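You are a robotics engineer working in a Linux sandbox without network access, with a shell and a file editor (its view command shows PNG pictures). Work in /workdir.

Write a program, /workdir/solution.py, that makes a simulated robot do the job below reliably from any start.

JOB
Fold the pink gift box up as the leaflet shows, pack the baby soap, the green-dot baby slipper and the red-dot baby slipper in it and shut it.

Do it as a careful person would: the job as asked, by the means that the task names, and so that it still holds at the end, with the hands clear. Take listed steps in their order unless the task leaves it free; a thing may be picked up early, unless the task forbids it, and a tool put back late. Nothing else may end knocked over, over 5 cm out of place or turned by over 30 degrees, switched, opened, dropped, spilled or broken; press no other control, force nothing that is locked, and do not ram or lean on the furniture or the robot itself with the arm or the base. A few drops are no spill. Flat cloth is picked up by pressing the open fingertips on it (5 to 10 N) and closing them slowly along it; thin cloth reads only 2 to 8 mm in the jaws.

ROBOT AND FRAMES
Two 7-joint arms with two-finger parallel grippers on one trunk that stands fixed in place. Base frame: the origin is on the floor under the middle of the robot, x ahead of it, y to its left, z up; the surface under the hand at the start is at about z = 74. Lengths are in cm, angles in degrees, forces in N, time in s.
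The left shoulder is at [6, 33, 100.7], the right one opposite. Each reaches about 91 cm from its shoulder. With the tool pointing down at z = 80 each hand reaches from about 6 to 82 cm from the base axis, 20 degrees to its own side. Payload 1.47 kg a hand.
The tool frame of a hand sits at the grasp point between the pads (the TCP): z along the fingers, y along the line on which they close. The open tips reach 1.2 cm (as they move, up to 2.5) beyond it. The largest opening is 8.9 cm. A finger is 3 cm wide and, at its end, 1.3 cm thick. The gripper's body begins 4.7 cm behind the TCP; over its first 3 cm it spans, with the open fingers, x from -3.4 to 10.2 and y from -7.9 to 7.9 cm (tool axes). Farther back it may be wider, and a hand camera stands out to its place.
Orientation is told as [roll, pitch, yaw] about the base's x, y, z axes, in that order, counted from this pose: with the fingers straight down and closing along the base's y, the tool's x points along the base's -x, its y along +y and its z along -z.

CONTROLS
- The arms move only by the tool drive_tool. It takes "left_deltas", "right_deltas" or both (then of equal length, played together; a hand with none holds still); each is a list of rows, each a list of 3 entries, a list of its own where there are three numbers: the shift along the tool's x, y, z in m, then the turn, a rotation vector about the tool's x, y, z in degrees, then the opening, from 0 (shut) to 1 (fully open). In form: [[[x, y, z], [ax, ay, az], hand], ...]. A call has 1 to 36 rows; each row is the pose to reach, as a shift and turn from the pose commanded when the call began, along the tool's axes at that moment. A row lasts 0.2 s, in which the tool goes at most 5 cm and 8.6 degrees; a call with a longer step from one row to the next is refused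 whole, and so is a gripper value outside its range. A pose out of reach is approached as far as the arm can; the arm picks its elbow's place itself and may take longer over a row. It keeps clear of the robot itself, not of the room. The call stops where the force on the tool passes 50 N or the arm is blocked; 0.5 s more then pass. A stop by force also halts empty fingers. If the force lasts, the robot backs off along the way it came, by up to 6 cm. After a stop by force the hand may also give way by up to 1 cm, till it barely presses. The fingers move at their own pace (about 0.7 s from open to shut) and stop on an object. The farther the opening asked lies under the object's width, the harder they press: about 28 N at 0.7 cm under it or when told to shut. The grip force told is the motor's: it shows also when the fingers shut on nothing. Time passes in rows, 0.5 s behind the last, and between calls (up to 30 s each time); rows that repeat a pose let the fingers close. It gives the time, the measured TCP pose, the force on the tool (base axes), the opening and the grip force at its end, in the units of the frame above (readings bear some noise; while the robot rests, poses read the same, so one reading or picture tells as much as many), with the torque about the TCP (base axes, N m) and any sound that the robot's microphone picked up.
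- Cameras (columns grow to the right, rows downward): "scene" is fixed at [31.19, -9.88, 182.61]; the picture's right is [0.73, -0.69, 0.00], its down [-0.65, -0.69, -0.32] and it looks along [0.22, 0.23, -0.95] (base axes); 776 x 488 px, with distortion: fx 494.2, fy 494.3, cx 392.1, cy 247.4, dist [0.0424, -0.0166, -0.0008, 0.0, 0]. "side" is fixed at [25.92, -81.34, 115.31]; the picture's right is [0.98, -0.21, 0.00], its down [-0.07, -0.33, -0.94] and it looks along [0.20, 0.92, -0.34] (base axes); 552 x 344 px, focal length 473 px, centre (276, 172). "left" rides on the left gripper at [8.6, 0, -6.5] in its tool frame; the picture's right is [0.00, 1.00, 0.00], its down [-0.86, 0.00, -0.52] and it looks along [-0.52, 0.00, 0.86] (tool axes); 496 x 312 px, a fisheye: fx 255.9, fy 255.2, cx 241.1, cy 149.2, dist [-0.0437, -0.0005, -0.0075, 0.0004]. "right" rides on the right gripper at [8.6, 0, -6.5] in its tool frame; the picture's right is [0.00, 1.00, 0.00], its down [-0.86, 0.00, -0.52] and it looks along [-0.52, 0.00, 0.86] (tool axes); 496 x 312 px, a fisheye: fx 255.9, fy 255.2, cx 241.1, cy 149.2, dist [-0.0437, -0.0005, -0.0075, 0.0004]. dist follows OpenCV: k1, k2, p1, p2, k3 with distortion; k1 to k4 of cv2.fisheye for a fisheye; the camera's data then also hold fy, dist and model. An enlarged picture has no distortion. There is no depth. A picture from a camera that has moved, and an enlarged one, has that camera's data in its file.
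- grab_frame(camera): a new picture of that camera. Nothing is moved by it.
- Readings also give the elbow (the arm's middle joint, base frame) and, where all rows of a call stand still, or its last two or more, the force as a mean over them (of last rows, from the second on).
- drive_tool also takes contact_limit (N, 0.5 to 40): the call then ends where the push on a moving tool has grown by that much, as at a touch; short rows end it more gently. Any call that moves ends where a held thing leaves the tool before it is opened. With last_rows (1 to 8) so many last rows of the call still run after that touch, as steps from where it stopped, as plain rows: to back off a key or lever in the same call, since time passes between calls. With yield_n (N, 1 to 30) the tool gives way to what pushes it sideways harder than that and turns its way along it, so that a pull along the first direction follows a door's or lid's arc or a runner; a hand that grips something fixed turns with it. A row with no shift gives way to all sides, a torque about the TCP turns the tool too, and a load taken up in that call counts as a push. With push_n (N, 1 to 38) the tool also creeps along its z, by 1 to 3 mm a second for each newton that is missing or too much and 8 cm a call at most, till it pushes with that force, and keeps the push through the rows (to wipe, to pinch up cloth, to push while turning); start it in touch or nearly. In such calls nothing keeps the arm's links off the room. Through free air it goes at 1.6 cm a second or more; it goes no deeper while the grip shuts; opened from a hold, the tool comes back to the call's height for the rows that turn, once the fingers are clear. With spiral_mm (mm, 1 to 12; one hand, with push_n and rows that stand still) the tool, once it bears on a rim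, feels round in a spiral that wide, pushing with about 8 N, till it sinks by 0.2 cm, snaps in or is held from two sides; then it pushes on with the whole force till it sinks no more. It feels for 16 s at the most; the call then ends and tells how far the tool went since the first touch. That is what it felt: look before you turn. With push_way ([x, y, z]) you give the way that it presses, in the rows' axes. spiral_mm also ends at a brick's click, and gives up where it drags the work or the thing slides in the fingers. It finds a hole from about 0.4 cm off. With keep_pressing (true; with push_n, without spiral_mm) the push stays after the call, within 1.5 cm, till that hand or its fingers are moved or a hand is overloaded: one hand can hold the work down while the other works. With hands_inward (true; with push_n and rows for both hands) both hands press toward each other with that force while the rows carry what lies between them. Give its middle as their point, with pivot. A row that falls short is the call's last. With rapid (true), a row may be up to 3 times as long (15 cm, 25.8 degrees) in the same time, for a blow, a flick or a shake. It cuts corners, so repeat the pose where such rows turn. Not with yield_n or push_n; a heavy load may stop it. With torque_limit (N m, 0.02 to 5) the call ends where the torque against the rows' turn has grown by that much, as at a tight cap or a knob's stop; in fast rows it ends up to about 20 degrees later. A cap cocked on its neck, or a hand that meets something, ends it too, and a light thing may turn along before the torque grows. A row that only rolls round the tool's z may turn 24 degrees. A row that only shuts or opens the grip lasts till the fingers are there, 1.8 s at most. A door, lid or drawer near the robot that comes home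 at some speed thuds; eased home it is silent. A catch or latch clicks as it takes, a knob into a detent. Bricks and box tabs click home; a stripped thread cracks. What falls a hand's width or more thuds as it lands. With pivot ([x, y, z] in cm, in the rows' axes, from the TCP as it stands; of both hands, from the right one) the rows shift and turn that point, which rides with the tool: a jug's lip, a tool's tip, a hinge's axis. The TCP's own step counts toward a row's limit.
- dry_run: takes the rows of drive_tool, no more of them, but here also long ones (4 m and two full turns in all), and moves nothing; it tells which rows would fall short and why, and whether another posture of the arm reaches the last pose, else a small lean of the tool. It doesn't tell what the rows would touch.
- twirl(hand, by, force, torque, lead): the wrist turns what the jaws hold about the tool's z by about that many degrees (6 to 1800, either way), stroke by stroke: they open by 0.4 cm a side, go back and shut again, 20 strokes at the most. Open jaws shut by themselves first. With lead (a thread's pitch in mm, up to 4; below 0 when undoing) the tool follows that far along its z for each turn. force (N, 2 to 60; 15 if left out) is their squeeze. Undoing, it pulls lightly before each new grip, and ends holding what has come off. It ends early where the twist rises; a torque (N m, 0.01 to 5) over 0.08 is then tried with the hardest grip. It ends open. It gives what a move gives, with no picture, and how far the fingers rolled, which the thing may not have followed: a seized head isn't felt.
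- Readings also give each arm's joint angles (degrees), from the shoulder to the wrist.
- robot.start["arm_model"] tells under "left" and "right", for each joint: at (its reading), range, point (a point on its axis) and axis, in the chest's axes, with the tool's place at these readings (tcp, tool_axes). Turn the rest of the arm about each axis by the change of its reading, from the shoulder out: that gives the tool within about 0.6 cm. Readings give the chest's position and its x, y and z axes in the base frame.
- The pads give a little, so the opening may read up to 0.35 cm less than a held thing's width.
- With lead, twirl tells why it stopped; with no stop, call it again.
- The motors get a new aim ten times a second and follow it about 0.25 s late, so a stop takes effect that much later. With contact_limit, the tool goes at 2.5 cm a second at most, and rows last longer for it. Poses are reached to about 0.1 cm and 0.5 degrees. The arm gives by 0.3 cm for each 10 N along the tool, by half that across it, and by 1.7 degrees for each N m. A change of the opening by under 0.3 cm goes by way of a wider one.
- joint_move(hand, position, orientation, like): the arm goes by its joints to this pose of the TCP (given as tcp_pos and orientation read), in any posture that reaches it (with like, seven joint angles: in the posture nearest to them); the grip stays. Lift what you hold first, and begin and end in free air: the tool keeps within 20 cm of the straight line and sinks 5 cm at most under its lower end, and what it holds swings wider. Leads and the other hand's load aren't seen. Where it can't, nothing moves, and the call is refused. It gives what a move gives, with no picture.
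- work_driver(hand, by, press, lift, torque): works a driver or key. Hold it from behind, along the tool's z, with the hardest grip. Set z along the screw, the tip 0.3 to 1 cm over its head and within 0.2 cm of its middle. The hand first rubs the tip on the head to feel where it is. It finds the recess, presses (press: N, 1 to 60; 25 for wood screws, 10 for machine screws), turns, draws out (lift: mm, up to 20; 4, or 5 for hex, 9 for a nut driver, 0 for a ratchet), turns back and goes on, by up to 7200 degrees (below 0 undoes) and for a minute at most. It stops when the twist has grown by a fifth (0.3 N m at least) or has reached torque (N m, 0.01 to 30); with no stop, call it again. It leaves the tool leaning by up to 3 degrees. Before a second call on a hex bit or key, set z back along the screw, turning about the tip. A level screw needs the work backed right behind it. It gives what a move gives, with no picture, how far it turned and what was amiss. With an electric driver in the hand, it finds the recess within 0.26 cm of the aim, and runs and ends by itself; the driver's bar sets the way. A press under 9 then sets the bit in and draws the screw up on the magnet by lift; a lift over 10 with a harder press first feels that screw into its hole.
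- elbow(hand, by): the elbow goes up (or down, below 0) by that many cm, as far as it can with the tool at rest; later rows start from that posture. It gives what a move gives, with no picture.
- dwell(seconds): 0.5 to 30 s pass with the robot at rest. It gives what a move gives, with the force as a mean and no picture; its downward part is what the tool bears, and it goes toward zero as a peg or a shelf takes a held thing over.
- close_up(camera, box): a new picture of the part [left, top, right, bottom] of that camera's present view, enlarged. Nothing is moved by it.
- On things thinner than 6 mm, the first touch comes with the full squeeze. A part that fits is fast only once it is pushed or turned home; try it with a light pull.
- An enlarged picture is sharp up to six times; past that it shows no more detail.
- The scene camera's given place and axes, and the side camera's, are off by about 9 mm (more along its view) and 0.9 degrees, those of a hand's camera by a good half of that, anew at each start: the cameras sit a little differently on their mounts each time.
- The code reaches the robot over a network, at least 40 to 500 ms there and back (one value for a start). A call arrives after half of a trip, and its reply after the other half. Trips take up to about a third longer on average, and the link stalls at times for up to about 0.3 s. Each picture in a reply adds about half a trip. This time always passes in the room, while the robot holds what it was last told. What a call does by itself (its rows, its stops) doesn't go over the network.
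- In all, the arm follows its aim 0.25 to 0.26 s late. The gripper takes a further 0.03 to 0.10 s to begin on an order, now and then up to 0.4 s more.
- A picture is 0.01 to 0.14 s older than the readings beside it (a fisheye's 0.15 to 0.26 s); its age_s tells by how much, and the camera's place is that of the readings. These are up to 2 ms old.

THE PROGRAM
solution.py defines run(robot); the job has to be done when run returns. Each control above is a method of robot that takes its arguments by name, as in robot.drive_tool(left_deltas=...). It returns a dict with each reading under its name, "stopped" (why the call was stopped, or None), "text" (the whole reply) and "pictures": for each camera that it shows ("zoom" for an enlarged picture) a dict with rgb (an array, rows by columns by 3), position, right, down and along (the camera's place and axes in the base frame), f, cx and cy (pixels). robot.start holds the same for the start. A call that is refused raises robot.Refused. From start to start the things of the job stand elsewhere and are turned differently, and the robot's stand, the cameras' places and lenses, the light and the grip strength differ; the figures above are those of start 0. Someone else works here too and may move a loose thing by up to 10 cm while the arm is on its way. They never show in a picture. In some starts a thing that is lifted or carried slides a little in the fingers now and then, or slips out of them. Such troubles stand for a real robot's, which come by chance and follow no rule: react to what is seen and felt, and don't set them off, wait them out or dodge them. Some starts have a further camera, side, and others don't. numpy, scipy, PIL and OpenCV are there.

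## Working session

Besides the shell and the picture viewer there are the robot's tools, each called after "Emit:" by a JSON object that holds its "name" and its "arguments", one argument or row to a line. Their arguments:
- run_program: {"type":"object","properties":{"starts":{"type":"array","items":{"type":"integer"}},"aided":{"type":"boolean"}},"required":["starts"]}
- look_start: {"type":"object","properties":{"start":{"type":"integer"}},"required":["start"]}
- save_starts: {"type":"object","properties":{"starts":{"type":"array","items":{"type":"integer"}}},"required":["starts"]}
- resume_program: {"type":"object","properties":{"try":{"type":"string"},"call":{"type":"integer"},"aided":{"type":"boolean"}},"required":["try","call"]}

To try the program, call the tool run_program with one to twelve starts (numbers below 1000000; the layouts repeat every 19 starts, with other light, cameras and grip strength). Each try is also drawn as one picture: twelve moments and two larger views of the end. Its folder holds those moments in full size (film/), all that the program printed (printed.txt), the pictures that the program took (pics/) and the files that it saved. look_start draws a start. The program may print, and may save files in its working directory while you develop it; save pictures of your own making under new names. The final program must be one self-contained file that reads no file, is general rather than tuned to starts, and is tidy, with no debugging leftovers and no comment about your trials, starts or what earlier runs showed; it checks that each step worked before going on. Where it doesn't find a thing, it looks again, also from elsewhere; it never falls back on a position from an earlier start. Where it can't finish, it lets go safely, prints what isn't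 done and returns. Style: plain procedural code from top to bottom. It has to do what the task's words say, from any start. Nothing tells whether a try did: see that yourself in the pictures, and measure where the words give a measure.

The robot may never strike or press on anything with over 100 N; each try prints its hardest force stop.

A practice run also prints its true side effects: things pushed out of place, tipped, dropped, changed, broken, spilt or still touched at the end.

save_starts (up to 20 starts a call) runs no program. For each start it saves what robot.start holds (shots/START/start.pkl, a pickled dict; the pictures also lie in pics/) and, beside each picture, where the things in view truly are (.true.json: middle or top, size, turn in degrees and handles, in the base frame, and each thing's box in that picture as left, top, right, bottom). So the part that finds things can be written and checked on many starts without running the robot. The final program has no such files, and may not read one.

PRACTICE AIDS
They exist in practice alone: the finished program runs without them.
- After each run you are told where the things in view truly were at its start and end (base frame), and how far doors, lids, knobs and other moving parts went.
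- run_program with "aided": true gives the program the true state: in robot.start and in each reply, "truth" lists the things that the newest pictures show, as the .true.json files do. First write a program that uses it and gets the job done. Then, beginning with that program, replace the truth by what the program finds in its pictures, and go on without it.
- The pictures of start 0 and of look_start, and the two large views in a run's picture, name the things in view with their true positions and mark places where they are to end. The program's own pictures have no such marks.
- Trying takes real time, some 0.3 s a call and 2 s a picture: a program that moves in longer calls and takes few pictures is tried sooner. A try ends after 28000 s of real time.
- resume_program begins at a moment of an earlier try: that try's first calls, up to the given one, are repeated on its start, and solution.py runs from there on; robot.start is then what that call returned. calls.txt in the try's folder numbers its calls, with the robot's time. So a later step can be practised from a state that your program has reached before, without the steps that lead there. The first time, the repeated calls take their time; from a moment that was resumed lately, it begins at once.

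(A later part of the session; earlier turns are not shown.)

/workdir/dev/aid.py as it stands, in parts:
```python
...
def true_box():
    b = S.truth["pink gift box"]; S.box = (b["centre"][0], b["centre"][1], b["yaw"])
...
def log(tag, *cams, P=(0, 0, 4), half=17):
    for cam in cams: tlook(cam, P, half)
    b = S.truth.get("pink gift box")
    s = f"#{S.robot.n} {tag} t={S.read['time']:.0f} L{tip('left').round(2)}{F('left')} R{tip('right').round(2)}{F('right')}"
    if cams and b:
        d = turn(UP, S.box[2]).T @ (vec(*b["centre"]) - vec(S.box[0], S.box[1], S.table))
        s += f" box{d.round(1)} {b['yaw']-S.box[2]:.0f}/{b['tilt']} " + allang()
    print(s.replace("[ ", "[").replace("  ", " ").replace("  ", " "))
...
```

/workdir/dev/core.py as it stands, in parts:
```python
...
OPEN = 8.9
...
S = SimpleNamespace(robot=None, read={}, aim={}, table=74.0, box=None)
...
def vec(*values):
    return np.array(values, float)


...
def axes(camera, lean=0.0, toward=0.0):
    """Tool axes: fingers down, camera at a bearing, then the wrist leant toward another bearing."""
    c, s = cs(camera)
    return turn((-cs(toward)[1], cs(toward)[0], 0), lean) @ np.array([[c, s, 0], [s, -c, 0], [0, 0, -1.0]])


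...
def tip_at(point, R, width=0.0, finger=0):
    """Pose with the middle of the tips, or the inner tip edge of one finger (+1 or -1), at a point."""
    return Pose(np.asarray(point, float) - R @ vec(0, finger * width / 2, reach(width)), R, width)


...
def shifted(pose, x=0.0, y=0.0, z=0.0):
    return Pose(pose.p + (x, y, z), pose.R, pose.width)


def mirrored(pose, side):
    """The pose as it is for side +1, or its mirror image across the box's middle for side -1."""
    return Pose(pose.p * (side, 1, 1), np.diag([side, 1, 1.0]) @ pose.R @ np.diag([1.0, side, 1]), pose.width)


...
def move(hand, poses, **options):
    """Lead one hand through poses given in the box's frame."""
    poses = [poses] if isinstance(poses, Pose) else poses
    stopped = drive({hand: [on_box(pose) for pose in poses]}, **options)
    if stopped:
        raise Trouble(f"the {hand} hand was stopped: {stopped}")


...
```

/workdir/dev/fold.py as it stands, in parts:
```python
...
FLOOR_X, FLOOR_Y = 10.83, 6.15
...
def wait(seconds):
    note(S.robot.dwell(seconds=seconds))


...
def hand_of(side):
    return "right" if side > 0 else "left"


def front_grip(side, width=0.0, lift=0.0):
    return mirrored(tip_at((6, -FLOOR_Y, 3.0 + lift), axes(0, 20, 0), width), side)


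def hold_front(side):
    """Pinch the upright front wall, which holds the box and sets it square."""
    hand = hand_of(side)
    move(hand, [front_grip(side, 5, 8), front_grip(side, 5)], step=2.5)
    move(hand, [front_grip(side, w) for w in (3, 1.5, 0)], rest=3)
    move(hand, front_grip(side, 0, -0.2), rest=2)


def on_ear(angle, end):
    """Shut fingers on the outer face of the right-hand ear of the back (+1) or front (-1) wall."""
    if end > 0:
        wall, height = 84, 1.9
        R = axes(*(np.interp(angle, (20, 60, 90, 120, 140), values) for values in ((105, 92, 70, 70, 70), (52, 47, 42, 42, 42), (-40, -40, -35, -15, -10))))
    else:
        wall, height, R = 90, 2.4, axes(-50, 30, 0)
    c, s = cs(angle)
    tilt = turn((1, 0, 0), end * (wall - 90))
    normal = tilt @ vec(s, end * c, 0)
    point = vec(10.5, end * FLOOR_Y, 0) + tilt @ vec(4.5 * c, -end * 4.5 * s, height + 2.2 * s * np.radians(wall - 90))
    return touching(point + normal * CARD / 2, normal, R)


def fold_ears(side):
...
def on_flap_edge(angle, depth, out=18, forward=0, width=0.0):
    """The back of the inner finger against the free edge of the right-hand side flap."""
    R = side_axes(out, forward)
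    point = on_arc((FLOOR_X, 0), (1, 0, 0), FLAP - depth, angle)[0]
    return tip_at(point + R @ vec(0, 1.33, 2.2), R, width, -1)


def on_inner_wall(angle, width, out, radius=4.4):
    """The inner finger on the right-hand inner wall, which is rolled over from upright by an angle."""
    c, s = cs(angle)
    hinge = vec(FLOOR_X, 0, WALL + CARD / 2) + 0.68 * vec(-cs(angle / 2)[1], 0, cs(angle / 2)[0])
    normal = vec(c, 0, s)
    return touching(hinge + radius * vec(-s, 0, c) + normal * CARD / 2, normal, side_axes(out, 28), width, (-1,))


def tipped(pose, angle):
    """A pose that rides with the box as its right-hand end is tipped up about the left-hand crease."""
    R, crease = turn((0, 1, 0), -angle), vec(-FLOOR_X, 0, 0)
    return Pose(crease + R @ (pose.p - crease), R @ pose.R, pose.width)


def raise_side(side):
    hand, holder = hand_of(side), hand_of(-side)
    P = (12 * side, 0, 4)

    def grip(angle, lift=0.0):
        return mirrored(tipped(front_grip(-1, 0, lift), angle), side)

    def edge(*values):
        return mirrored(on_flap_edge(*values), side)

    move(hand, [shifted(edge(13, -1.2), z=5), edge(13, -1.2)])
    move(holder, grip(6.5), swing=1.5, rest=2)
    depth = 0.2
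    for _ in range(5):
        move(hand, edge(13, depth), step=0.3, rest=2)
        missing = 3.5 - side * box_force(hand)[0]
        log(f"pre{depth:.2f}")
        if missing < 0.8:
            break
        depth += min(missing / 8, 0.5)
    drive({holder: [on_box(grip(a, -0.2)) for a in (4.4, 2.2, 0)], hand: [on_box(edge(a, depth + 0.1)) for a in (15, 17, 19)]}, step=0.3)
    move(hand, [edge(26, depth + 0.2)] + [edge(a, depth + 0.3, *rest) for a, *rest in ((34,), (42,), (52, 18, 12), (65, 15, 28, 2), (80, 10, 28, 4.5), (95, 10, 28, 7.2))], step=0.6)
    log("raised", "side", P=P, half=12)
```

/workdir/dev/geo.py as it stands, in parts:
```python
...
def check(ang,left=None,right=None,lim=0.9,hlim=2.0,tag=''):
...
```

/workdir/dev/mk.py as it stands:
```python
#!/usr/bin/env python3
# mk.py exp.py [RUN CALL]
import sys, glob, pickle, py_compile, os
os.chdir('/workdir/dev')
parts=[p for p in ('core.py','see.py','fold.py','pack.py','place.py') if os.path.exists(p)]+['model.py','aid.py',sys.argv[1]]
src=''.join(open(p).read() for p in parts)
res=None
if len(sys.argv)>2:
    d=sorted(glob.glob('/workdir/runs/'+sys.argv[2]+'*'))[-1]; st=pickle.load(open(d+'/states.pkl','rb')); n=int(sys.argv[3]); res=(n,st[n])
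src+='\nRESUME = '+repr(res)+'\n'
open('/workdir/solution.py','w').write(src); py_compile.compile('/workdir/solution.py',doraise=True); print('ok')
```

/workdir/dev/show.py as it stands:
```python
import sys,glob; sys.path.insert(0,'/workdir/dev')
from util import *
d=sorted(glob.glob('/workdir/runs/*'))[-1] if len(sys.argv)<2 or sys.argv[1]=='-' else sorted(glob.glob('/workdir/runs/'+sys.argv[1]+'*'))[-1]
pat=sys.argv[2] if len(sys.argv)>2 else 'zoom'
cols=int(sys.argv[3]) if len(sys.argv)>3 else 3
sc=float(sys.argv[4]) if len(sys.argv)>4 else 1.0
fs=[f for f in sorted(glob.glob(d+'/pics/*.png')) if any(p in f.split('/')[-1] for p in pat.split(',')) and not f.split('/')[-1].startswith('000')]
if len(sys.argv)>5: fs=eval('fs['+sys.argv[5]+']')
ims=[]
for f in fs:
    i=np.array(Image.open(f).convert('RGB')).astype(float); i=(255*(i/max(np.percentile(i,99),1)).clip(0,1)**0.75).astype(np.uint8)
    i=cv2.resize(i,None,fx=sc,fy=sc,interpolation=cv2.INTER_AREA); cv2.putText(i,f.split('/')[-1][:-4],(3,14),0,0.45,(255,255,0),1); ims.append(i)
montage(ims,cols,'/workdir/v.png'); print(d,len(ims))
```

```bash
cd /workdir; grep -o "^#[0-9]* [a-z0-9. ]* t=[0-9]*\|box\[.*" runs/048*/printed.txt | paste - - | head -8; python3 dev/show.py - zoom 3 1.0 '-6:'
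```

```text
#59 ear t=154	box[-0.1 0.1 0.2] 0/0 back=79 front=90 Lbear=-11 Lfear=-4 lid=1 Rbear=140 Rfear=-4 Rwing=1
#62 ear rest t=164	box[0. 0. 0.2] 0/0 back=77 front=90 Lbear=-11 Lfear=-4 lid=1 Rbear=82 Rfear=-4 Rwing=1
#65 ear t=176	box[-0.1 -0. 0.1] 0/0 back=77 front=90 Lbear=-11 Lfear=-4 lid=1 Rbear=82 Rfear=139 Rwing=1
#68 ear rest t=185	box[0. 0. 0.2] 0/0 back=77 front=90 Lbear=-11 Lfear=-4 lid=1 Rbear=82 Rfear=81 Rwing=1
#71 pre0.20 t=196	#74 raised t=204
box[0.1 0.1 0.1] 0/0 back=77 front=90 Lbear=-10 Lfear=-4 Ltop=1 lid=1 Rbear=91 Rfear=90 Rinner=10 Rwing=1 Router=90 Rtop=12	#76 40 t=206
box[-0. 0.1 0.2] 0/0 back=77 front=90 Lbear=-10 Lfear=-4 Ltop=1 lid=1 Rbear=91 Rfear=90 Rinner=13 Rwing=1 Router=90 Rtop=18	#78 65 t=209
box[0. 0. 0.1] 0/0 back=77 front=90 Lbear=-10 Lfear=-4 Ltop=1 Rbear=94 Rfear=90 Rinner=13 Rwing=1 Router=90 Rtop=43	#80 90 t=212
/workdir/runs/048_start10 6
```

View /workdir/v.png

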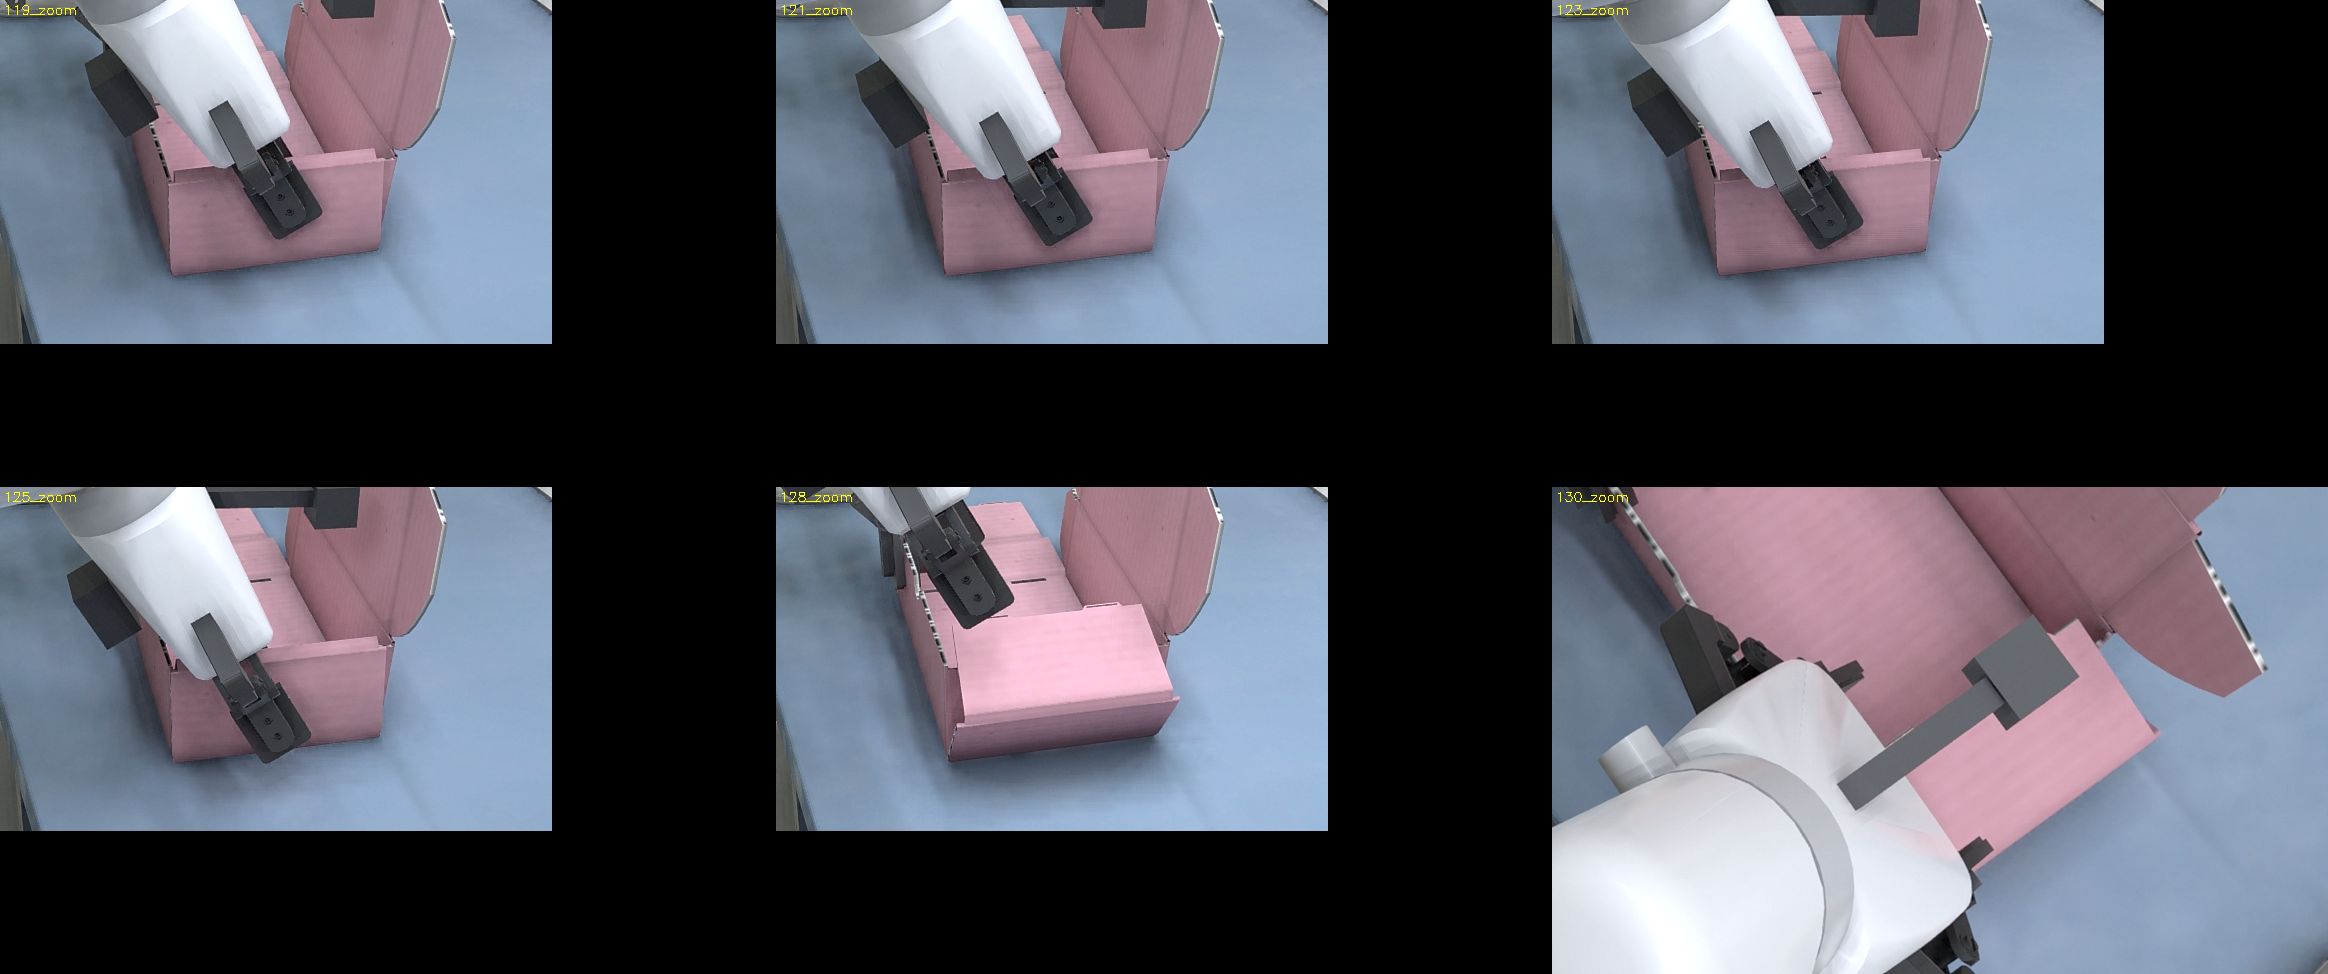

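```bash
cd /workdir/dev; cat > e8.py <<'E'


def main():
    P = (10, 0, 4)
    last = on_inner_wall(180, 0.96, 0)._replace(width=0)
    for z in (0.4, 0.8, 1.1, 1.4, 1.7):
        move("right", shifted(last, z=-z), step=0.2, rest=3)
        log(f"z{z}", "side", P=P, half=10); print(S.read["right_width"], S.read["right_gripper_force"], [l for l in S.read["text"].split("\n") if "sound" in l or "click" in l])
    move("right", shifted(last, z=-0.3), step=0.5, rest=1)
    move("right", last._replace(width=7), rest=4)
    log("open", "side", P=P, half=10)
E
python3 mk.py e8.py 048 94
```

```text
ok
```

Emit:
{"name": "resume_program", "arguments": {
  "try": "048_start10",
  "call": 94,
  "aided": true
}}

```text
start 10: the program ran to its end; ended at 245 s after 14 calls; force stops 0; side effects: gift front is still touched; gift right inner is still touched; picture: runs/049_start10/film.png
truly, at the start (base frame, cm): pink gift box middle [45.3, 6.1, 74.1], turned -95.0 degrees; baby soap middle [54.7, 40.9, 75.2], turned -145.0 degrees; pink gift box inside top [45.7, 6.1, 74.3], turned -95.0 degrees; green-dot baby slipper middle [39.3, 36.2, 75.6], turned -107.0 degrees; red-dot baby slipper middle [48.8, -22.9, 75.6], turned -85.0 degrees; pink gift box left inner wall middle [47.1, 26.7, 74.1], turned to 0.0 degrees (shut 90.0, open 0.0); pink gift box right outer wall middle [44.1, -7.7, 74.1], turned to 0.0 degrees (shut 90.0, open 0.0); pink gift box right wall top middle [43.7, -11.1, 74.1], turned to 0.0 degrees (shut 90.0, open 0.0); pink gift box left wall top middle [46.8, 23.3, 74.1], turned to 0.0 degrees (shut 90.0, open 0.0); pink gift box right inner wall middle [43.5, -14.4, 74.1], turned to 0.0 degrees (shut 90.0, open 0.0); pink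 gift box right back ear middle [53.1, -7.9, 74.1], turned to 0.0 degrees (shut 90.0, open 0.0); pink gift box left front ear middle [37.4, 20.1, 74.1], turned to -0.0 degrees (shut 90.0, open 0.0); pink gift box left outer wall middle [46.5, 20.0, 74.1], turned to 0.0 degrees (shut 90.0, open 0.0); pink gift box right front ear middle [35.1, -6.2, 74.1], turned to -0.0 degrees (shut 90.0, open 0.0); pink gift box back wall middle [54.5, 5.3, 74.1], turned to -0.0 degrees (shut 90.0, open 0.0); pink gift box right lid wing middle [62.5, -7.4, 74.1], turned to 0.0 degrees (shut 90.0, open 0.0)
truly, at the end (base frame, cm): pink gift box middle [45.6, 5.6, 74.2], turned -95.0 degrees; baby soap middle [54.7, 40.9, 75.2], turned -145.0 degrees; pink gift box inside top [46.0, 5.6, 74.3], turned -95.0 degrees; green-dot baby slipper middle [39.3, 36.2, 75.6], turned -107.0 degrees; red-dot baby slipper middle [48.8, -22.9, 75.6], turned -85.0 degrees; pink gift box right outer wall middle [44.7, -5.3, 77.2], turned to 87.1 degrees (shut 90.0, open 0.0); pink gift box right inner wall middle [44.9, -3.1, 78.4], turned to 93.4 degrees (shut 90.0, open 0.0); pink gift box right front ear middle [41.3, -4.6, 77.1], turned to 89.4 degrees (shut 90.0, open 0.0); pink gift box right wall top middle [44.7, -5.2, 80.5], turned to 49.8 degrees (shut 90.0, open 0.0); pink gift box right back ear middle [48.5, -5.2, 77.4], turned to 89.0 degrees (shut 90.0, open 0.0); pink gift box left front ear middle [40.4, 19.3, 77.1], turned to -4.3 degrees (shut 90.0, open 0.0); pink gift box front wall middle [39.5, 6.1, 77.2], turned to 89.8 degrees (shut 90.0, open 0.0); pink gift box left outer wall middle [46.8, 19.4, 74.2], turned to 0.6 degrees (shut 90.0, open 0.0); pink gift box right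 lid wing middle [52.1, -7.0, 86.3], turned to 1.2 degrees (shut 90.0, open 0.0); pink gift box back wall middle [52.1, 5.0, 77.2], turned to 82.9 degrees (shut 90.0, open 0.0); pink gift box left wall top middle [47.1, 22.8, 74.2], turned to 1.2 degrees (shut 90.0, open 0.0)
truly, parts that move: pink gift box left inner wall turns from 90 (shut) to 0 (open) degrees: 0 at the start, 0 to 0.2 on the way, 0.2 at the end; pink gift box right outer wall turns from 90 (shut) to 0 (open) degrees: 0 at the start, 0 to 90.4 on the way, 87.1 at the end; pink gift box right wall top turns from 90 (shut) to 0 (open) degrees: 0 at the start, 0 to 68.5 on the way, 49.8 at the end; pink gift box left wall top turns from 90 (shut) to 0 (open) degrees: 0 at the start, -0.2 to 2 on the way, 1.2 at the end; pink gift box right inner wall turns from 90 (shut) to 0 (open) degrees: 0 at the start, 0 to 119.6 on the way, 93.4 at the end; pink gift box right back ear turns from 90 (shut) to 0 (open) degrees: 0 at the start, -11.4 to 140.6 on the way, 89 at the end; pink gift box left front ear turns from 90 (shut) to 0 (open) degrees: -0 at the start, -4.3 to -0 on the way, -4.3 at the end; pink gift box left outer wall turns from 90 (shut) to 0 (open) degrees: 0 at the start, 0 to 3.5 on the way, 0.6 at the end
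#97 z0.4 t=229 L[-6.21 -6.32 2.84][-1.9 -3. 2.9] R[10.63 0.51 2.15][5.7 -1.2 23.2] box[0.1 -0.3 0.1] -1/0 back=82 front=90 Lbear=-10 Lfear=-4 Ltop=1 Rbear=90 Rfear=90 Rinner=119 Rwing=1 Router=90 Rtop=61
0.92 28.0 []
#99 z0.8 t=232 L[-6.21 -6.31 2.84][-1.8 -3.3 2.7] R[10.62 0.52 2.12][8.2 -2.1 30.4] box[0.1 -0.3 0.1] -1/0 back=83 front=90 Lbear=-10 Lfear=-4 Ltop=1 Rbear=90 Rfear=90 Rinner=118 Rwing=1 Router=90 Rtop=62
0.92 28.0 []
#101 z1.1 t=235 L[-6.23 -6.32 2.83][-2.2 -2.9 2.2] R[10.62 0.54 2.02][10.4 -3.7 36.4] box[0.1 -0.3 0.1] -1/0 back=83 front=90 Lbear=-10 Lfear=-4 Ltop=1 Rbear=90 Rfear=90 Rinner=116 Rwing=1 Router=90 Rtop=64
0.92 28.1 []
#103 z1.4 t=237 L[-6.24 -6.31 2.83][-2.3 -2.9 2.3] R[10.59 0.58 1.76][9.6 -4. 36.1] box[0. -0.3 0.1] -1/0 back=83 front=90 Lbear=-10 Lfear=-4 Ltop=1 Rbear=90 Rfear=90 Rinner=114 Rwing=1 Router=90 Rtop=66
0.92 27.7 []
#105 z1.7 t=240 L[-6.25 -6.3 2.83][-2.3 -2.8 2.7] R[10.57 0.62 1.49][10. -3.3 36.8] box[0. -0.2 0.1] -1/0 back=83 front=90 Lbear=-10 Lfear=-4 Ltop=1 Rbear=90 Rfear=90 Rinner=112 Rwing=1 Router=90 Rtop=68
0.92 28.5 []
#108 open t=244 L[-6.11 -6.12 2.83][0.7 0.3 0.9] R[10.39 -0.28 2.19][-0.9 -0. -0. ] box[0.1 0. 0.2] 0/0 back=83 front=90 Lbear=-10 Lfear=-4 Ltop=1 Rbear=89 Rfear=89 Rinner=93 Rwing=1 Router=87 Rtop=50
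```

```bash
cd /workdir/dev; python3 - <<'E'
s=open('fold.py').read()
i=s.index('def hold_front'); j=s.index('def on_ear')
s=s[:i]+'''def aside(side, width=0.0):
    return mirrored(tip_at((22, -3, 16), axes(30, 20, 0), width), side)


def hold_front(side):
    """Pinch the upright front wall, which holds the box and sets it square."""
    hand = hand_of(side)
    move(hand, [front_grip(side, 5, 11), front_grip(side, 5)], step=2.5)
    move(hand, [front_grip(side, w) for w in (3, 1.5, 0)], rest=3)
    move(hand, front_grip(side, 0, -0.2), rest=2)


def leave_front(side):
    move(hand_of(side), [front_grip(side, w) for w in (2, 5, 5)] + [front_grip(side, 5, 11), aside(side)], step=3)


def lid_grip(side, width=0.0, back=0.0, y=0.0, z=0.0):
    R = axes(0, 50, 0)
    return mirrored(tip_at(vec(6.5, FLOOR_Y - 0.15 + y, 15 + z) - back * R[:, 2], R, width), side)


def hold_lid(side):
    """Pinch the lid at its upper corner, which keeps the back wall upright."""
    hand = hand_of(side)
    move(hand, [lid_grip(side, OPEN, 13, 2), lid_grip(side, OPEN, 0, 2)], step=2.5)
    move(hand, [lid_grip(side, w, 0, y) for w, y in ((7, 1.6), (5, 1.2), (3.5, 0.8), (2, 0.4), (1, 0), (0, 0))], step=0.25, rest=3)
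    move(hand, lid_grip(side, z=-0.3), rest=2)


def leave_lid(side):
    move(hand_of(side), [lid_grip(side, w) for w in (2, 5, OPEN)] + [lid_grip(side, OPEN, 0, 1.5), lid_grip(side, OPEN, 13, 1.5)], step=3)


'''+s[j:]
i=s.index('    move(hand, [edge(26, depth')
s=s[:i]+'''    move(hand, [edge(26, depth + 0.2)] + [edge(a, depth + 0.3, *rest) for a, *rest in ((34,), (42,), (52, 18, 12), (65, 15, 28), (80, 10, 28), (93, 10, 28))], step=0.6)
    log("raised", "side", P=P, half=12)
    wait(3)
    move(hand, [edge(75, 0.6, 12, 28), edge(55, 0.3, 18, 20), edge(42, -1.5, 18, 10), shifted(edge(42, -1.5, 18, 10), x=2 * side, z=8)], step=2)
    log("flap rest", "side", P=P, half=12)
'''
open('fold.py','w').write(s)
E
cat > e7.py <<'E'


def main():
    true_box()
    raise_side(1)
    hold_front(1)
    leave_front(-1)
    log("handover", "side")
    fold_ears(-1)
    raise_side(-1)
    hold_lid(-1)
    log("lid", "side", P=(0, 0, 10)); print(S.read["left_width"], S.read["left_ft_torque"])
    leave_front(1)
    log("ready", "side", "scene", P=(0, 0, 10))
E
cat > g5.py <<'E'
from geo import *
exec(open('fold.py').read())
base={'front':90,'back':90,'Rbear':82,'Rfear':82,'Lbear':82,'Lfear':82,'Router':52,'Louter':52,'Rtop':5,'Ltop':5}
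check(base,lid_grip(-1),front_grip(1),lim=2,hlim=6,tag='lid')
check({**base,'back':77},lid_grip(-1,OPEN,0,2),front_grip(1,5,11),lim=2,hlim=6,tag='lid open')
check({**base,'back':86},lid_grip(-1,OPEN,13,2),aside(1),lim=2,hlim=6,tag='lid open')
check(base,front_grip(-1,5,11),front_grip(1),lim=2,hlim=9,tag='both')
check(base,tipped(front_grip(-1),6.5),front_grip(1),lim=2,hlim=9,tag='both')
E
python3 g5.py; python3 mk.py e7.py 048 68
```

```text
lid L.pad+/lid 0.0; L.pad+/tuck 0.0; L.pad+/Lwing 0.0; L.link+/lid 0.0; L.link+/tuck 0.0; L.link+/Lwing 0.0; L.pad-/lid 0.0; L.pad-/tuck 0.0; L.pad-/Lwing 0.0; L.link-/lid 0.3; L.link-/tuck 0.3; L.link-/Lwing 0.3; L.body/tuck 1.3; L.body/Lwing 1.6; R.pad+/front 0.0; R.link+/front 0.4; R.link+/Rfear 1.7; R.pad-/front 0.0; R.link-/front 0.4; R.link-/Rfear 1.7; R.cam/Rinner 0.0
lid open L.link+/tuck 1.1; L.body/lid 1.7; L.body/tuck 0.4; L.body/Lwing 0.9
lid open 
both R.pad+/front 0.0; R.link+/front 0.4; R.link+/Rfear 1.7; R.pad-/front 0.0; R.link-/front 0.4; R.link-/Rfear 1.7; R.cam/Rinner 0.0
both L.pad+/front 0.0; L.link+/front 0.6; L.link+/Lfear 1.1; L.pad-/front 0.0; L.link-/front 0.6; L.link-/Lfear 1.1; L.cam/Linner 0.1; R.pad+/front 0.0; R.link+/front 0.4; R.link+/Rfear 1.7; R.pad-/front 0.0; R.link-/front 0.4; R.link-/Rfear 1.7; R.cam/Rinner 0.0
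ok
```

```bash
cd /workdir/dev; sed -i 's/tip_at((6, -FLOOR_Y, 3.0 + lift), axes(0, 20, 0), width)/tip_at((3.5, -FLOOR_Y, 3.0 + lift), axes(0, 10, 0), width)/; s/vec(6.5, FLOOR_Y - 0.15 + y, 15 + z)/vec(7.0, FLOOR_Y - 0.15 + y, 15.2 + z)/' fold.py
cat > e7.py <<'E'


def main():
    true_box()
    move("left", [shifted(S_left(), z=0.2)._replace(width=5)], rest=4)
    move("left", front_grip(-1, 5), rest=1)
    move("left", [front_grip(-1, w) for w in (3, 1.5, 0)], rest=3)
    move("left", front_grip(-1, 0, -0.2), rest=2)
    raise_side(1)
    leave_front(-1)
    hold_front(1)
    log("handover", "side")
    fold_ears(-1)
    raise_side(-1)
    hold_lid(-1)
    log("lid", "side", P=(0, 0, 10)); print(S.read["left_width"], S.read["left_ft_torque"])
    leave_front(1)
    log("ready", "side", "scene", P=(0, 0, 10))
def S_left(): return mirrored(tip_at((6, -FLOOR_Y, 3.0), axes(0, 20, 0), 0), -1)
E
python3 g5.py| sed 's/[LR].pad[^;]*; //g; s/[LR].link[^;]*; //g'; python3 mk.py e7.py 048 68
```

```text
lid L.body/tuck 1.8; L.body/Lwing 2.0; R.link-/front 0.8
lid open L.body/tuck 0.9; L.body/Lwing 1.3
lid open 
both HANDS pad+/sbox 2.1
both L.cam/Linner 0.8; HANDS sbox/sbox 1.5
ok
```

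Emit:
{"name": "resume_program", "arguments": {
  "try": "048_start10",
  "call": 68,
  "aided": true
}}

```text
start 10: the program ran to its end; ended at 321 s after 51 calls; force stops 0; side effects: gift lid is still touched; gift flap is still touched; gift left dust is still touched; picture: runs/050_start10/film.png
truly, at the start (base frame, cm): pink gift box middle [45.3, 6.1, 74.1], turned -95.0 degrees; baby soap middle [54.7, 40.9, 75.2], turned -145.0 degrees; pink gift box inside top [45.7, 6.1, 74.3], turned -95.0 degrees; green-dot baby slipper middle [39.3, 36.2, 75.6], turned -107.0 degrees; red-dot baby slipper middle [48.8, -22.9, 75.6], turned -85.0 degrees; pink gift box left inner wall middle [47.1, 26.7, 74.1], turned to 0.0 degrees (shut 90.0, open 0.0); pink gift box right outer wall middle [44.1, -7.7, 74.1], turned to 0.0 degrees (shut 90.0, open 0.0); pink gift box right wall top middle [43.7, -11.1, 74.1], turned to 0.0 degrees (shut 90.0, open 0.0); pink gift box left wall top middle [46.8, 23.3, 74.1], turned to 0.0 degrees (shut 90.0, open 0.0); pink gift box right inner wall middle [43.5, -14.4, 74.1], turned to 0.0 degrees (shut 90.0, open 0.0); pink gift box right back ear middle [53.1, -7.9, 74.1], turned to 0.0 degrees (shut 90.0, open 0.0); pink gift box left front ear middle [37.4, 20.1, 74.1], turned to -0.0 degrees (shut 90.0, open 0.0); pink gift box left outer wall middle [46.5, 20.0, 74.1], turned to 0.0 degrees (shut 90.0, open 0.0); pink gift box right front ear middle [35.1, -6.2, 74.1], turned to -0.0 degrees (shut 90.0, open 0.0); pink gift box back wall middle [54.5, 5.3, 74.1], turned to -0.0 degrees (shut 90.0, open 0.0); pink gift box right lid wing middle [62.5, -7.4, 74.1], turned to 0.0 degrees (shut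 90.0, open 0.0)
truly, at the end (base frame, cm): pink gift box middle [45.5, 5.9, 74.2], turned -95.0 degrees; baby soap middle [54.7, 40.9, 75.2], turned -145.0 degrees; pink gift box inside top [45.9, 5.9, 74.3], turned -95.0 degrees; green-dot baby slipper middle [39.3, 36.2, 75.6], turned -107.0 degrees; red-dot baby slipper middle [48.8, -22.9, 75.6], turned -85.0 degrees; pink gift box left lid wing middle [52.7, 17.3, 86.4], turned to -0.1 degrees (shut 90.0, open 0.0); pink gift box tuck flap middle [51.6, 5.4, 94.9], turned to -0.0 degrees (shut 90.0, open 0.0); pink gift box lid middle [51.6, 5.4, 86.2], turned to 0.8 degrees (shut 90.0, open 0.0); pink gift box right inner wall middle [43.9, -11.4, 81.4], turned to 1.2 degrees (shut 90.0, open 0.0); pink gift box left back ear middle [49.9, 16.3, 77.1], turned to 86.3 degrees (shut 90.0, open 0.0); pink gift box left inner wall middle [47.0, 23.2, 81.4], turned to 1.3 degrees (shut 90.0, open 0.0); pink gift box left wall top middle [46.8, 21.1, 78.9], turned to 1.3 degrees (shut 90.0, open 0.0); pink gift box right lid wing middle [50.5, -6.5, 86.4], turned to 1.2 degrees (shut 90.0, open 0.0); pink gift box right wall top middle [44.1, -9.2, 78.9], turned to 1.2 degrees (shut 90.0, open 0.0); pink gift box back wall middle [51.6, 5.4, 77.2], turned to 89.6 degrees (shut 90.0, open 0.0); pink gift box left outer wall middle [46.6, 18.8, 76.4], turned to 47.1 degrees (shut 90.0, open 0.0)
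truly, parts that move: pink gift box left inner wall turns from 90 (shut) to 0 (open) degrees: 0 at the start, 0 to 8.3 on the way, 1.3 at the end; pink gift box right outer wall turns from 90 (shut) to 0 (open) degrees: 0 at the start, 0 to 90.4 on the way, 47 at the end; pink gift box right wall top turns from 90 (shut) to 0 (open) degrees: 0 at the start, 0 to 8.7 on the way, 1.2 at the end; pink gift box left wall top turns from 90 (shut) to 0 (open) degrees: 0 at the start, -0.2 to 9.7 on the way, 1.3 at the end; pink gift box right inner wall turns from 90 (shut) to 0 (open) degrees: 0 at the start, 0 to 7.3 on the way, 1.2 at the end; pink gift box right back ear turns from 90 (shut) to 0 (open) degrees: 0 at the start, -11.4 to 140.6 on the way, 86.4 at the end; pink gift box left front ear turns from 90 (shut) to 0 (open) degrees: -0 at the start, -4.3 to 142.6 on the way, 86.5 at the end; pink gift box left outer wall turns from 90 (shut) to 0 (open) degrees: 0 at the start, 0 to 90.4 on the way, 47.1 at the end
1 0.35][3.5 0.3 0.4]
#81 raised t=214 L[-3.52 -6.14 2.91][-2.2 -0.6 7.6] R[11.17 0.93 9.81][1.7 0.5 0.2] box[-0.1 -0. 0.1] 0/0 back=76 front=90 Lbear=-11 Lfear=-4 Ltop=1 Rbear=91 Rfear=90 Rinner=7 Rwing=1 Router=90 Rtop=9
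#84 flap rest t=223 L[-3.44 -6.2 2.91][1.2 0.1 5.1] R[24.09 0.34 15.08][-0.1 -0.6 -0.1] box[0. 0. 0.1] 0/0 back=76 front=90 Lbear=-11 Lfear=-4 Ltop=1 Rbear=91 Rfear=87 Rinner=1 Rwing=1 Router=90 Rtop=1
#89 handover t=236 L[-21.83 -2.94 15.73][-0.3 -0. -0.3] R[3.5 -6.08 2.98][0.7 -0.7 3.7] box[-0.1 0.1 0.2] 0/0 back=76 front=90 Lbear=-11 Lfear=-4 Ltop=1 Rbear=82 Rfear=87 Rinner=1 Rwing=1 Router=48 Rtop=1
#92 ear t=245 L[-7.04 1.87 1.65][-1. -0.9 0.6] R[3.52 -6.08 2.92][0. 0.7 4.6] box[-0. 0.1 0.2] 0/0 back=80 front=90 Lbear=141 Lfear=-4 Ltop=1 Rbear=82 Rfear=87 Rinner=1 Rwing=1 Router=47 Rtop=1
#95 ear rest t=254 L[-20.49 4.02 5.26][0.8 0.4 -0.2] R[3.5 -6.12 2.88][1.4 0. 4.7] box[0. 0. 0.2] 0/0 back=79 front=90 Lbear=82 Lfear=-4 Ltop=1 Rbear=82 Rfear=87 Rinner=1 Rwing=1 Router=47 Rtop=1
#98 ear t=266 L[-7.19 -1.79 1.92][1. -0.9 -0.2] R[3.54 -6.17 2.85][2. -1.4 3.8] box[0. 0. 0.2] 0/0 back=77 front=90 Lbear=82 Lfear=142 Ltop=1 Rbear=82 Rfear=87 Rinner=1 Rwing=1 Router=47 Rtop=1
#101 ear rest t=274 L[-20.87 -3.51 4.75][-0.5 0.3 0.7] R[3.54 -6.12 2.84][-0. 0.3 2.3] box[0. 0. 0.2] 0/0 back=77 front=90 Lbear=82 Lfear=83 Ltop=1 Rbear=82 Rfear=87 Rinner=1 Rwing=1 Router=47 Rtop=1
#104 pre0.20 t=285 L[-23.54 0.06 0.44][-0.7 -0.2 0.2] R[3.98 -6.08 3.8 ][0.4 -0.1 0.1]
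#105 pre0.55 t=286 L[-23.31 0.11 0.39][-3.2 -0.1 0.1] R[4.09 -6.12 3.75][3.1 0.3 0. ]
#108 raised t=295 L[-11.16 1.14 9.79][-2.9 -0.2 -0.5] R[3.42 -6.14 2.83][1.3 -0.1 3.1] box[-0.1 0.1 0.2] -1/0 back=77 front=90 Lbear=91 Lfear=90 Linner=8 Louter=90 Ltop=10 Rbear=82 Rfear=86 Rinner=1 Rwing=1 Router=47 Rtop=1
#111 flap rest t=303 L[-23.88 0.34 15.09][0.2 0.1 -0.6] R[3.41 -6.17 2.82][1.7 0.1 3. ] box[-0.1 -0. 0.2] 0/0 back=76 front=90 Lbear=91 Lfear=86 Linner=1 Louter=90 Ltop=1 Rbear=82 Rfear=86 Rinner=1 Rwing=1 Router=47 Rtop=1
#115 lid t=315 L[-6.99 6.1 15.25][-0.8 0.1 8.2] R[3.39 -6.19 2.81][0.3 -0.6 2.5] box[-0.1 -0. 0.1] 0/0 back=90 front=90 Lbear=86 Lfear=86 Linner=1 Louter=90 Ltop=1 Rbear=86 Rfear=86 Rinner=1 Rwing=1 Router=47 Rtop=1
0.28 [0.15, 0.0, 0.03]
#119 ready t=319 L[-6.98 6.11 15.24][-0.5 1.3 8.9] R[21.93 -2.98 15.99][-0.2 -0.1 0.8] box[-0.1 -0. 0.2] 0/0 back=90 front=90 Lbear=86 Lfear=86 Linner=1 Louter=47 Ltop=1 lid=1 Rbear=86 Rfear=86 Rinner=1 Rwing=1 Router=47 Rtop=1
```

```bash
cd /workdir; python3 dev/show.py - zoom 3 0.8 '-3:'
```

```text
/workdir/runs/050_start10 3
```

View /workdir/v.png

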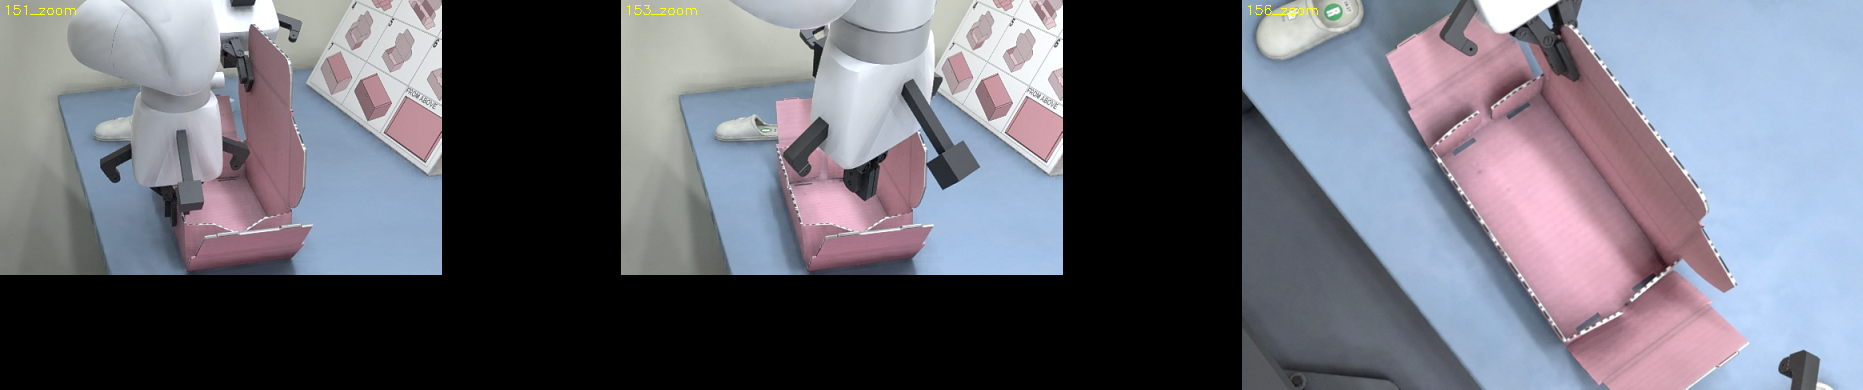

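```bash
cd /workdir/dev; sed -i 's/hinge = vec(FLOOR_X, 0, WALL + CARD \/ 2)/hinge = vec(FLOOR_X, -0.5, WALL + CARD \/ 2)/; s/side_axes(out, 28), width, (-1,))/side_axes(out, 33), width, (-1,))/' fold.py
cat > e8.py <<'E'


def main():
    P = (10, 0, 4)
    move("right", [shifted(on_flap_edge(40, -1.5, 18, 15), x=1, z=6), on_flap_edge(40, -1.0, 18, 15)])
    move("right", [on_flap_edge(*s) for s in ((46, 0.4, 18, 18), (55, 0.6, 18, 26, 1), (65, 0.7, 15, 33, 3), (78, 0.7, 10, 33, 5), (92, 0.7, 10, 33, 7.2))], step=0.8)
    for s in ((30, 7.2, 10), (65, 7.2, 10), (90, 7.2, 10), (105, 6.6, 10), (120, 5.9, 8), (135, 4.8, 5), (150, 3.6, 2), (162, 2.6, 0), (172, 1.8, 0)):
        move("right", on_inner_wall(*s), step=0.7, rest=2)
        log(f"{s[0]}", "side", P=P, half=10)
    last = on_inner_wall(180, 0.96, 0)
    move("right", last._replace(width=0), step=0.7, rest=4)
    log("shut", "side", P=P, half=10); print(S.read["right_width"], S.read["right_gripper_force"])
    move("right", last._replace(width=7), rest=4)
    log("open", "side", P=P, half=10)
    move("right", shifted(last._replace(width=7), y=-4, z=9))
    log("away", "side", "scene", P=P, half=10)
E
python3 mk.py e8.py 050 119
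```

```text
ok
```

Emit:
{"name": "resume_program", "arguments": {
  "try": "050_start10",
  "call": 119,
  "aided": true
}}

```text
start 10: the program ran to its end; ended at 361 s after 29 calls; force stops 0; side effects: gift lid is still touched; gift flap is still touched; gift left dust is still touched; picture: runs/051_start10/film.png
truly, at the start (base frame, cm): pink gift box middle [45.3, 6.1, 74.1], turned -95.0 degrees; baby soap middle [54.7, 40.9, 75.2], turned -145.0 degrees; pink gift box inside top [45.7, 6.1, 74.3], turned -95.0 degrees; green-dot baby slipper middle [39.3, 36.2, 75.6], turned -107.0 degrees; red-dot baby slipper middle [48.8, -22.9, 75.6], turned -85.0 degrees; pink gift box left inner wall middle [47.1, 26.7, 74.1], turned to 0.0 degrees (shut 90.0, open 0.0); pink gift box right outer wall middle [44.1, -7.7, 74.1], turned to 0.0 degrees (shut 90.0, open 0.0); pink gift box right wall top middle [43.7, -11.1, 74.1], turned to 0.0 degrees (shut 90.0, open 0.0); pink gift box left wall top middle [46.8, 23.3, 74.1], turned to 0.0 degrees (shut 90.0, open 0.0); pink gift box right inner wall middle [43.5, -14.4, 74.1], turned to 0.0 degrees (shut 90.0, open 0.0); pink gift box right back ear middle [53.1, -7.9, 74.1], turned to 0.0 degrees (shut 90.0, open 0.0); pink gift box left front ear middle [37.4, 20.1, 74.1], turned to -0.0 degrees (shut 90.0, open 0.0); pink gift box left outer wall middle [46.5, 20.0, 74.1], turned to 0.0 degrees (shut 90.0, open 0.0); pink gift box right front ear middle [35.1, -6.2, 74.1], turned to -0.0 degrees (shut 90.0, open 0.0); pink gift box back wall middle [54.5, 5.3, 74.1], turned to -0.0 degrees (shut 90.0, open 0.0); pink gift box right lid wing middle [62.5, -7.4, 74.1], turned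 to 0.0 degrees (shut 90.0, open 0.0)
truly, at the end (base frame, cm): pink gift box middle [45.4, 6.0, 74.2], turned -95.0 degrees; baby soap middle [54.7, 40.9, 75.2], turned -145.0 degrees; pink gift box inside top [45.7, 6.0, 74.3], turned -95.0 degrees; green-dot baby slipper middle [39.3, 36.2, 75.6], turned -107.0 degrees; red-dot baby slipper middle [48.8, -22.9, 75.6], turned -85.0 degrees; pink gift box left lid wing middle [52.7, 17.4, 86.3], turned to 0.2 degrees (shut 90.0, open 0.0); pink gift box right inner wall middle [44.3, -5.7, 81.0], turned to 44.8 degrees (shut 90.0, open 0.0); pink gift box tuck flap middle [51.6, 5.5, 94.9], turned to -0.0 degrees (shut 90.0, open 0.0); pink gift box right front ear middle [40.7, -4.4, 77.3], turned to 83.2 degrees (shut 90.0, open 0.0); pink gift box lid middle [51.6, 5.5, 86.3], turned to 1.8 degrees (shut 90.0, open 0.0); pink gift box right wall top middle [44.1, -8.4, 79.3], turned to 57.4 degrees (shut 90.0, open 0.0); pink gift box right outer wall middle [44.2, -6.7, 76.6], turned to 51.6 degrees (shut 90.0, open 0.0); pink gift box right lid wing middle [50.5, -6.4, 86.4], turned to 1.1 degrees (shut 90.0, open 0.0); pink gift box right back ear middle [47.9, -5.0, 77.2], turned to 85.8 degrees (shut 90.0, open 0.0); pink gift box left back ear middle [49.8, 16.4, 77.1], turned to 85.2 degrees (shut 90.0, open 0.0); pink gift box left inner wall middle [46.9, 23.3, 81.4], turned to 1.3 degrees (shut 90.0, open 0.0)
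truly, parts that move: pink gift box left inner wall turns from 90 (shut) to 0 (open) degrees: 0 at the start, 0 to 9.1 on the way, 1.3 at the end; pink gift box right outer wall turns from 90 (shut) to 0 (open) degrees: 0 at the start, 0 to 90.4 on the way, 51.6 at the end; pink gift box right wall top turns from 90 (shut) to 0 (open) degrees: 0 at the start, 0 to 98.4 on the way, 57.4 at the end; pink gift box left wall top turns from 90 (shut) to 0 (open) degrees: 0 at the start, -0.2 to 10.9 on the way, 1.3 at the end; pink gift box right inner wall turns from 90 (shut) to 0 (open) degrees: 0 at the start, 0 to 75.1 on the way, 44.8 at the end; pink gift box right back ear turns from 90 (shut) to 0 (open) degrees: 0 at the start, 0 to 90.6 on the way, 85.8 at the end; pink gift box left front ear turns from 90 (shut) to 0 (open) degrees: -0 at the start, -4.3 to 143.1 on the way, 86.5 at the end; pink gift box left outer wall turns from 90 (shut) to 0 (open) degrees: 0 at the start, 0 to 90.4 on the way, 47.4 at the end
1 Rwing=1 Router=90 Rtop=15
#126 65 t=334 L[-6.97 6.14 15.25][-0.3 0.6 8.2] R[10.54 0.76 8.82][1.6 -0. 1.6] box[-0.3 -0. 0.1] 0/0 back=89 front=90 Lbear=86 Lfear=86 Linner=1 Louter=47 Ltop=1 lid=1 Rbear=90 Rfear=90 Rinner=13 Rwing=1 Router=90 Rtop=46
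#128 90 t=336 L[-6.97 6.15 15.25][-0.5 0.3 7.8] R[9.72 0.73 7.09][1.2 0.3 1.4] box[-0.3 -0. 0.1] 0/0 back=89 front=83 Lbear=86 Lfear=86 Linner=1 Louter=47 Ltop=1 lid=1 Rbear=90 Rfear=90 Rinner=13 Rwing=1 Router=90 Rtop=71
#130 105 t=339 L[-6.97 6.15 15.25][-0.1 0.1 7.8] R[9.45 0.79 5.85][0.6 0.5 2.7] box[-0.3 -0. 0.1] 0/0 back=89 front=84 Lbear=86 Lfear=86 Linner=1 Louter=47 Ltop=1 lid=1 Rbear=90 Rfear=90 Rinner=17 Rwing=1 Router=90 Rtop=85
#132 120 t=341 L[-6.97 6.16 15.25][-0.1 -0.1 7.6] R[9.4 0.68 4.87][-0.3 0.8 2.2] box[-0.3 -0. 0.1] 0/0 back=89 front=85 Lbear=86 Lfear=86 Linner=1 Louter=47 Ltop=1 lid=1 Rbear=90 Rfear=90 Rinner=23 Rwing=1 Router=89 Rtop=94
#134 135 t=343 L[-6.97 6.15 15.25][-0.3 0.5 7.8] R[9.26 0.67 4.04][-0.9 0.1 2.2] box[-0.3 -0. 0.1] 0/0 back=89 front=86 Lbear=86 Lfear=86 Linner=1 Louter=47 Ltop=1 lid=1 Rbear=90 Rfear=90 Rinner=34 Rwing=1 Router=90 Rtop=98
#136 150 t=345 L[-6.96 6.15 15.25][0.4 0.2 7.9] R[9.57 0.68 3.26][-0.9 -0.3 2.1] box[-0.3 -0. 0.1] 0/0 back=89 front=86 Lbear=86 Lfear=86 Linner=1 Louter=47 Ltop=1 lid=1 Rbear=90 Rfear=90 Rinner=52 Rwing=1 Router=90 Rtop=98
#138 162 t=347 L[-6.95 6.15 15.25][0. 0.1 7.9] R[9.71 0.53 2.87][-3. 1.1 3.2] box[-0.3 -0. 0.1] 0/0 back=89 front=86 Lbear=86 Lfear=86 Linner=1 Louter=47 Ltop=1 lid=1 Rbear=90 Rfear=90 Rinner=62 Rwing=1 Router=89 Rtop=98
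#140 172 t=350 L[-6.86 6.12 15.26][1.3 -0. 8.1] R[9.72 0.42 2.84][-6. 3.8 9.9] box[-0.2 -0.1 0.1] 0/0 back=89 front=86 Lbear=86 Lfear=86 Linner=1 Louter=47 Ltop=1 lid=1 Rbear=90 Rfear=89 Rinner=67 Rwing=1 Router=89 Rtop=95
#142 shut t=352 L[-6.8 6.07 15.25][2.3 -0.6 8.4] R[9.82 0.3 2.87][-6.2 8.7 18.1] box[-0.2 -0.2 0.1] 0/0 back=89 front=86 Lbear=86 Lfear=86 Linner=1 Louter=47 Ltop=1 lid=1 Rbear=90 Rfear=89 Rinner=75 Rwing=1 Router=89 Rtop=89
2.12 22.8
#144 open t=357 L[-6.85 6.1 15.25][1.5 -0.3 8.4] R[9.97 -0.06 3.5 ][-0.2 0.1 0.8] box[-0.2 -0.1 0.2] 0/0 back=89 front=86 Lbear=86 Lfear=86 Linner=1 Louter=47 Ltop=1 lid=2 Rbear=89 Rfear=89 Rinner=61 Rwing=1 Router=86 Rtop=76
#148 away t=359 L[-6.88 6.13 15.25][0.7 -0.5 9. ] R[10.47 -4.78 11.27][1. 0.3 0. ] box[-0.2 -0.2 0.2] 0/0 back=89 front=86 Lbear=85 Lfear=86 Linner=1 Louter=47 Ltop=1 lid=2 Rbear=86 Rfear=83 Rinner=45 Rwing=1 Router=52 Rtop=57
```

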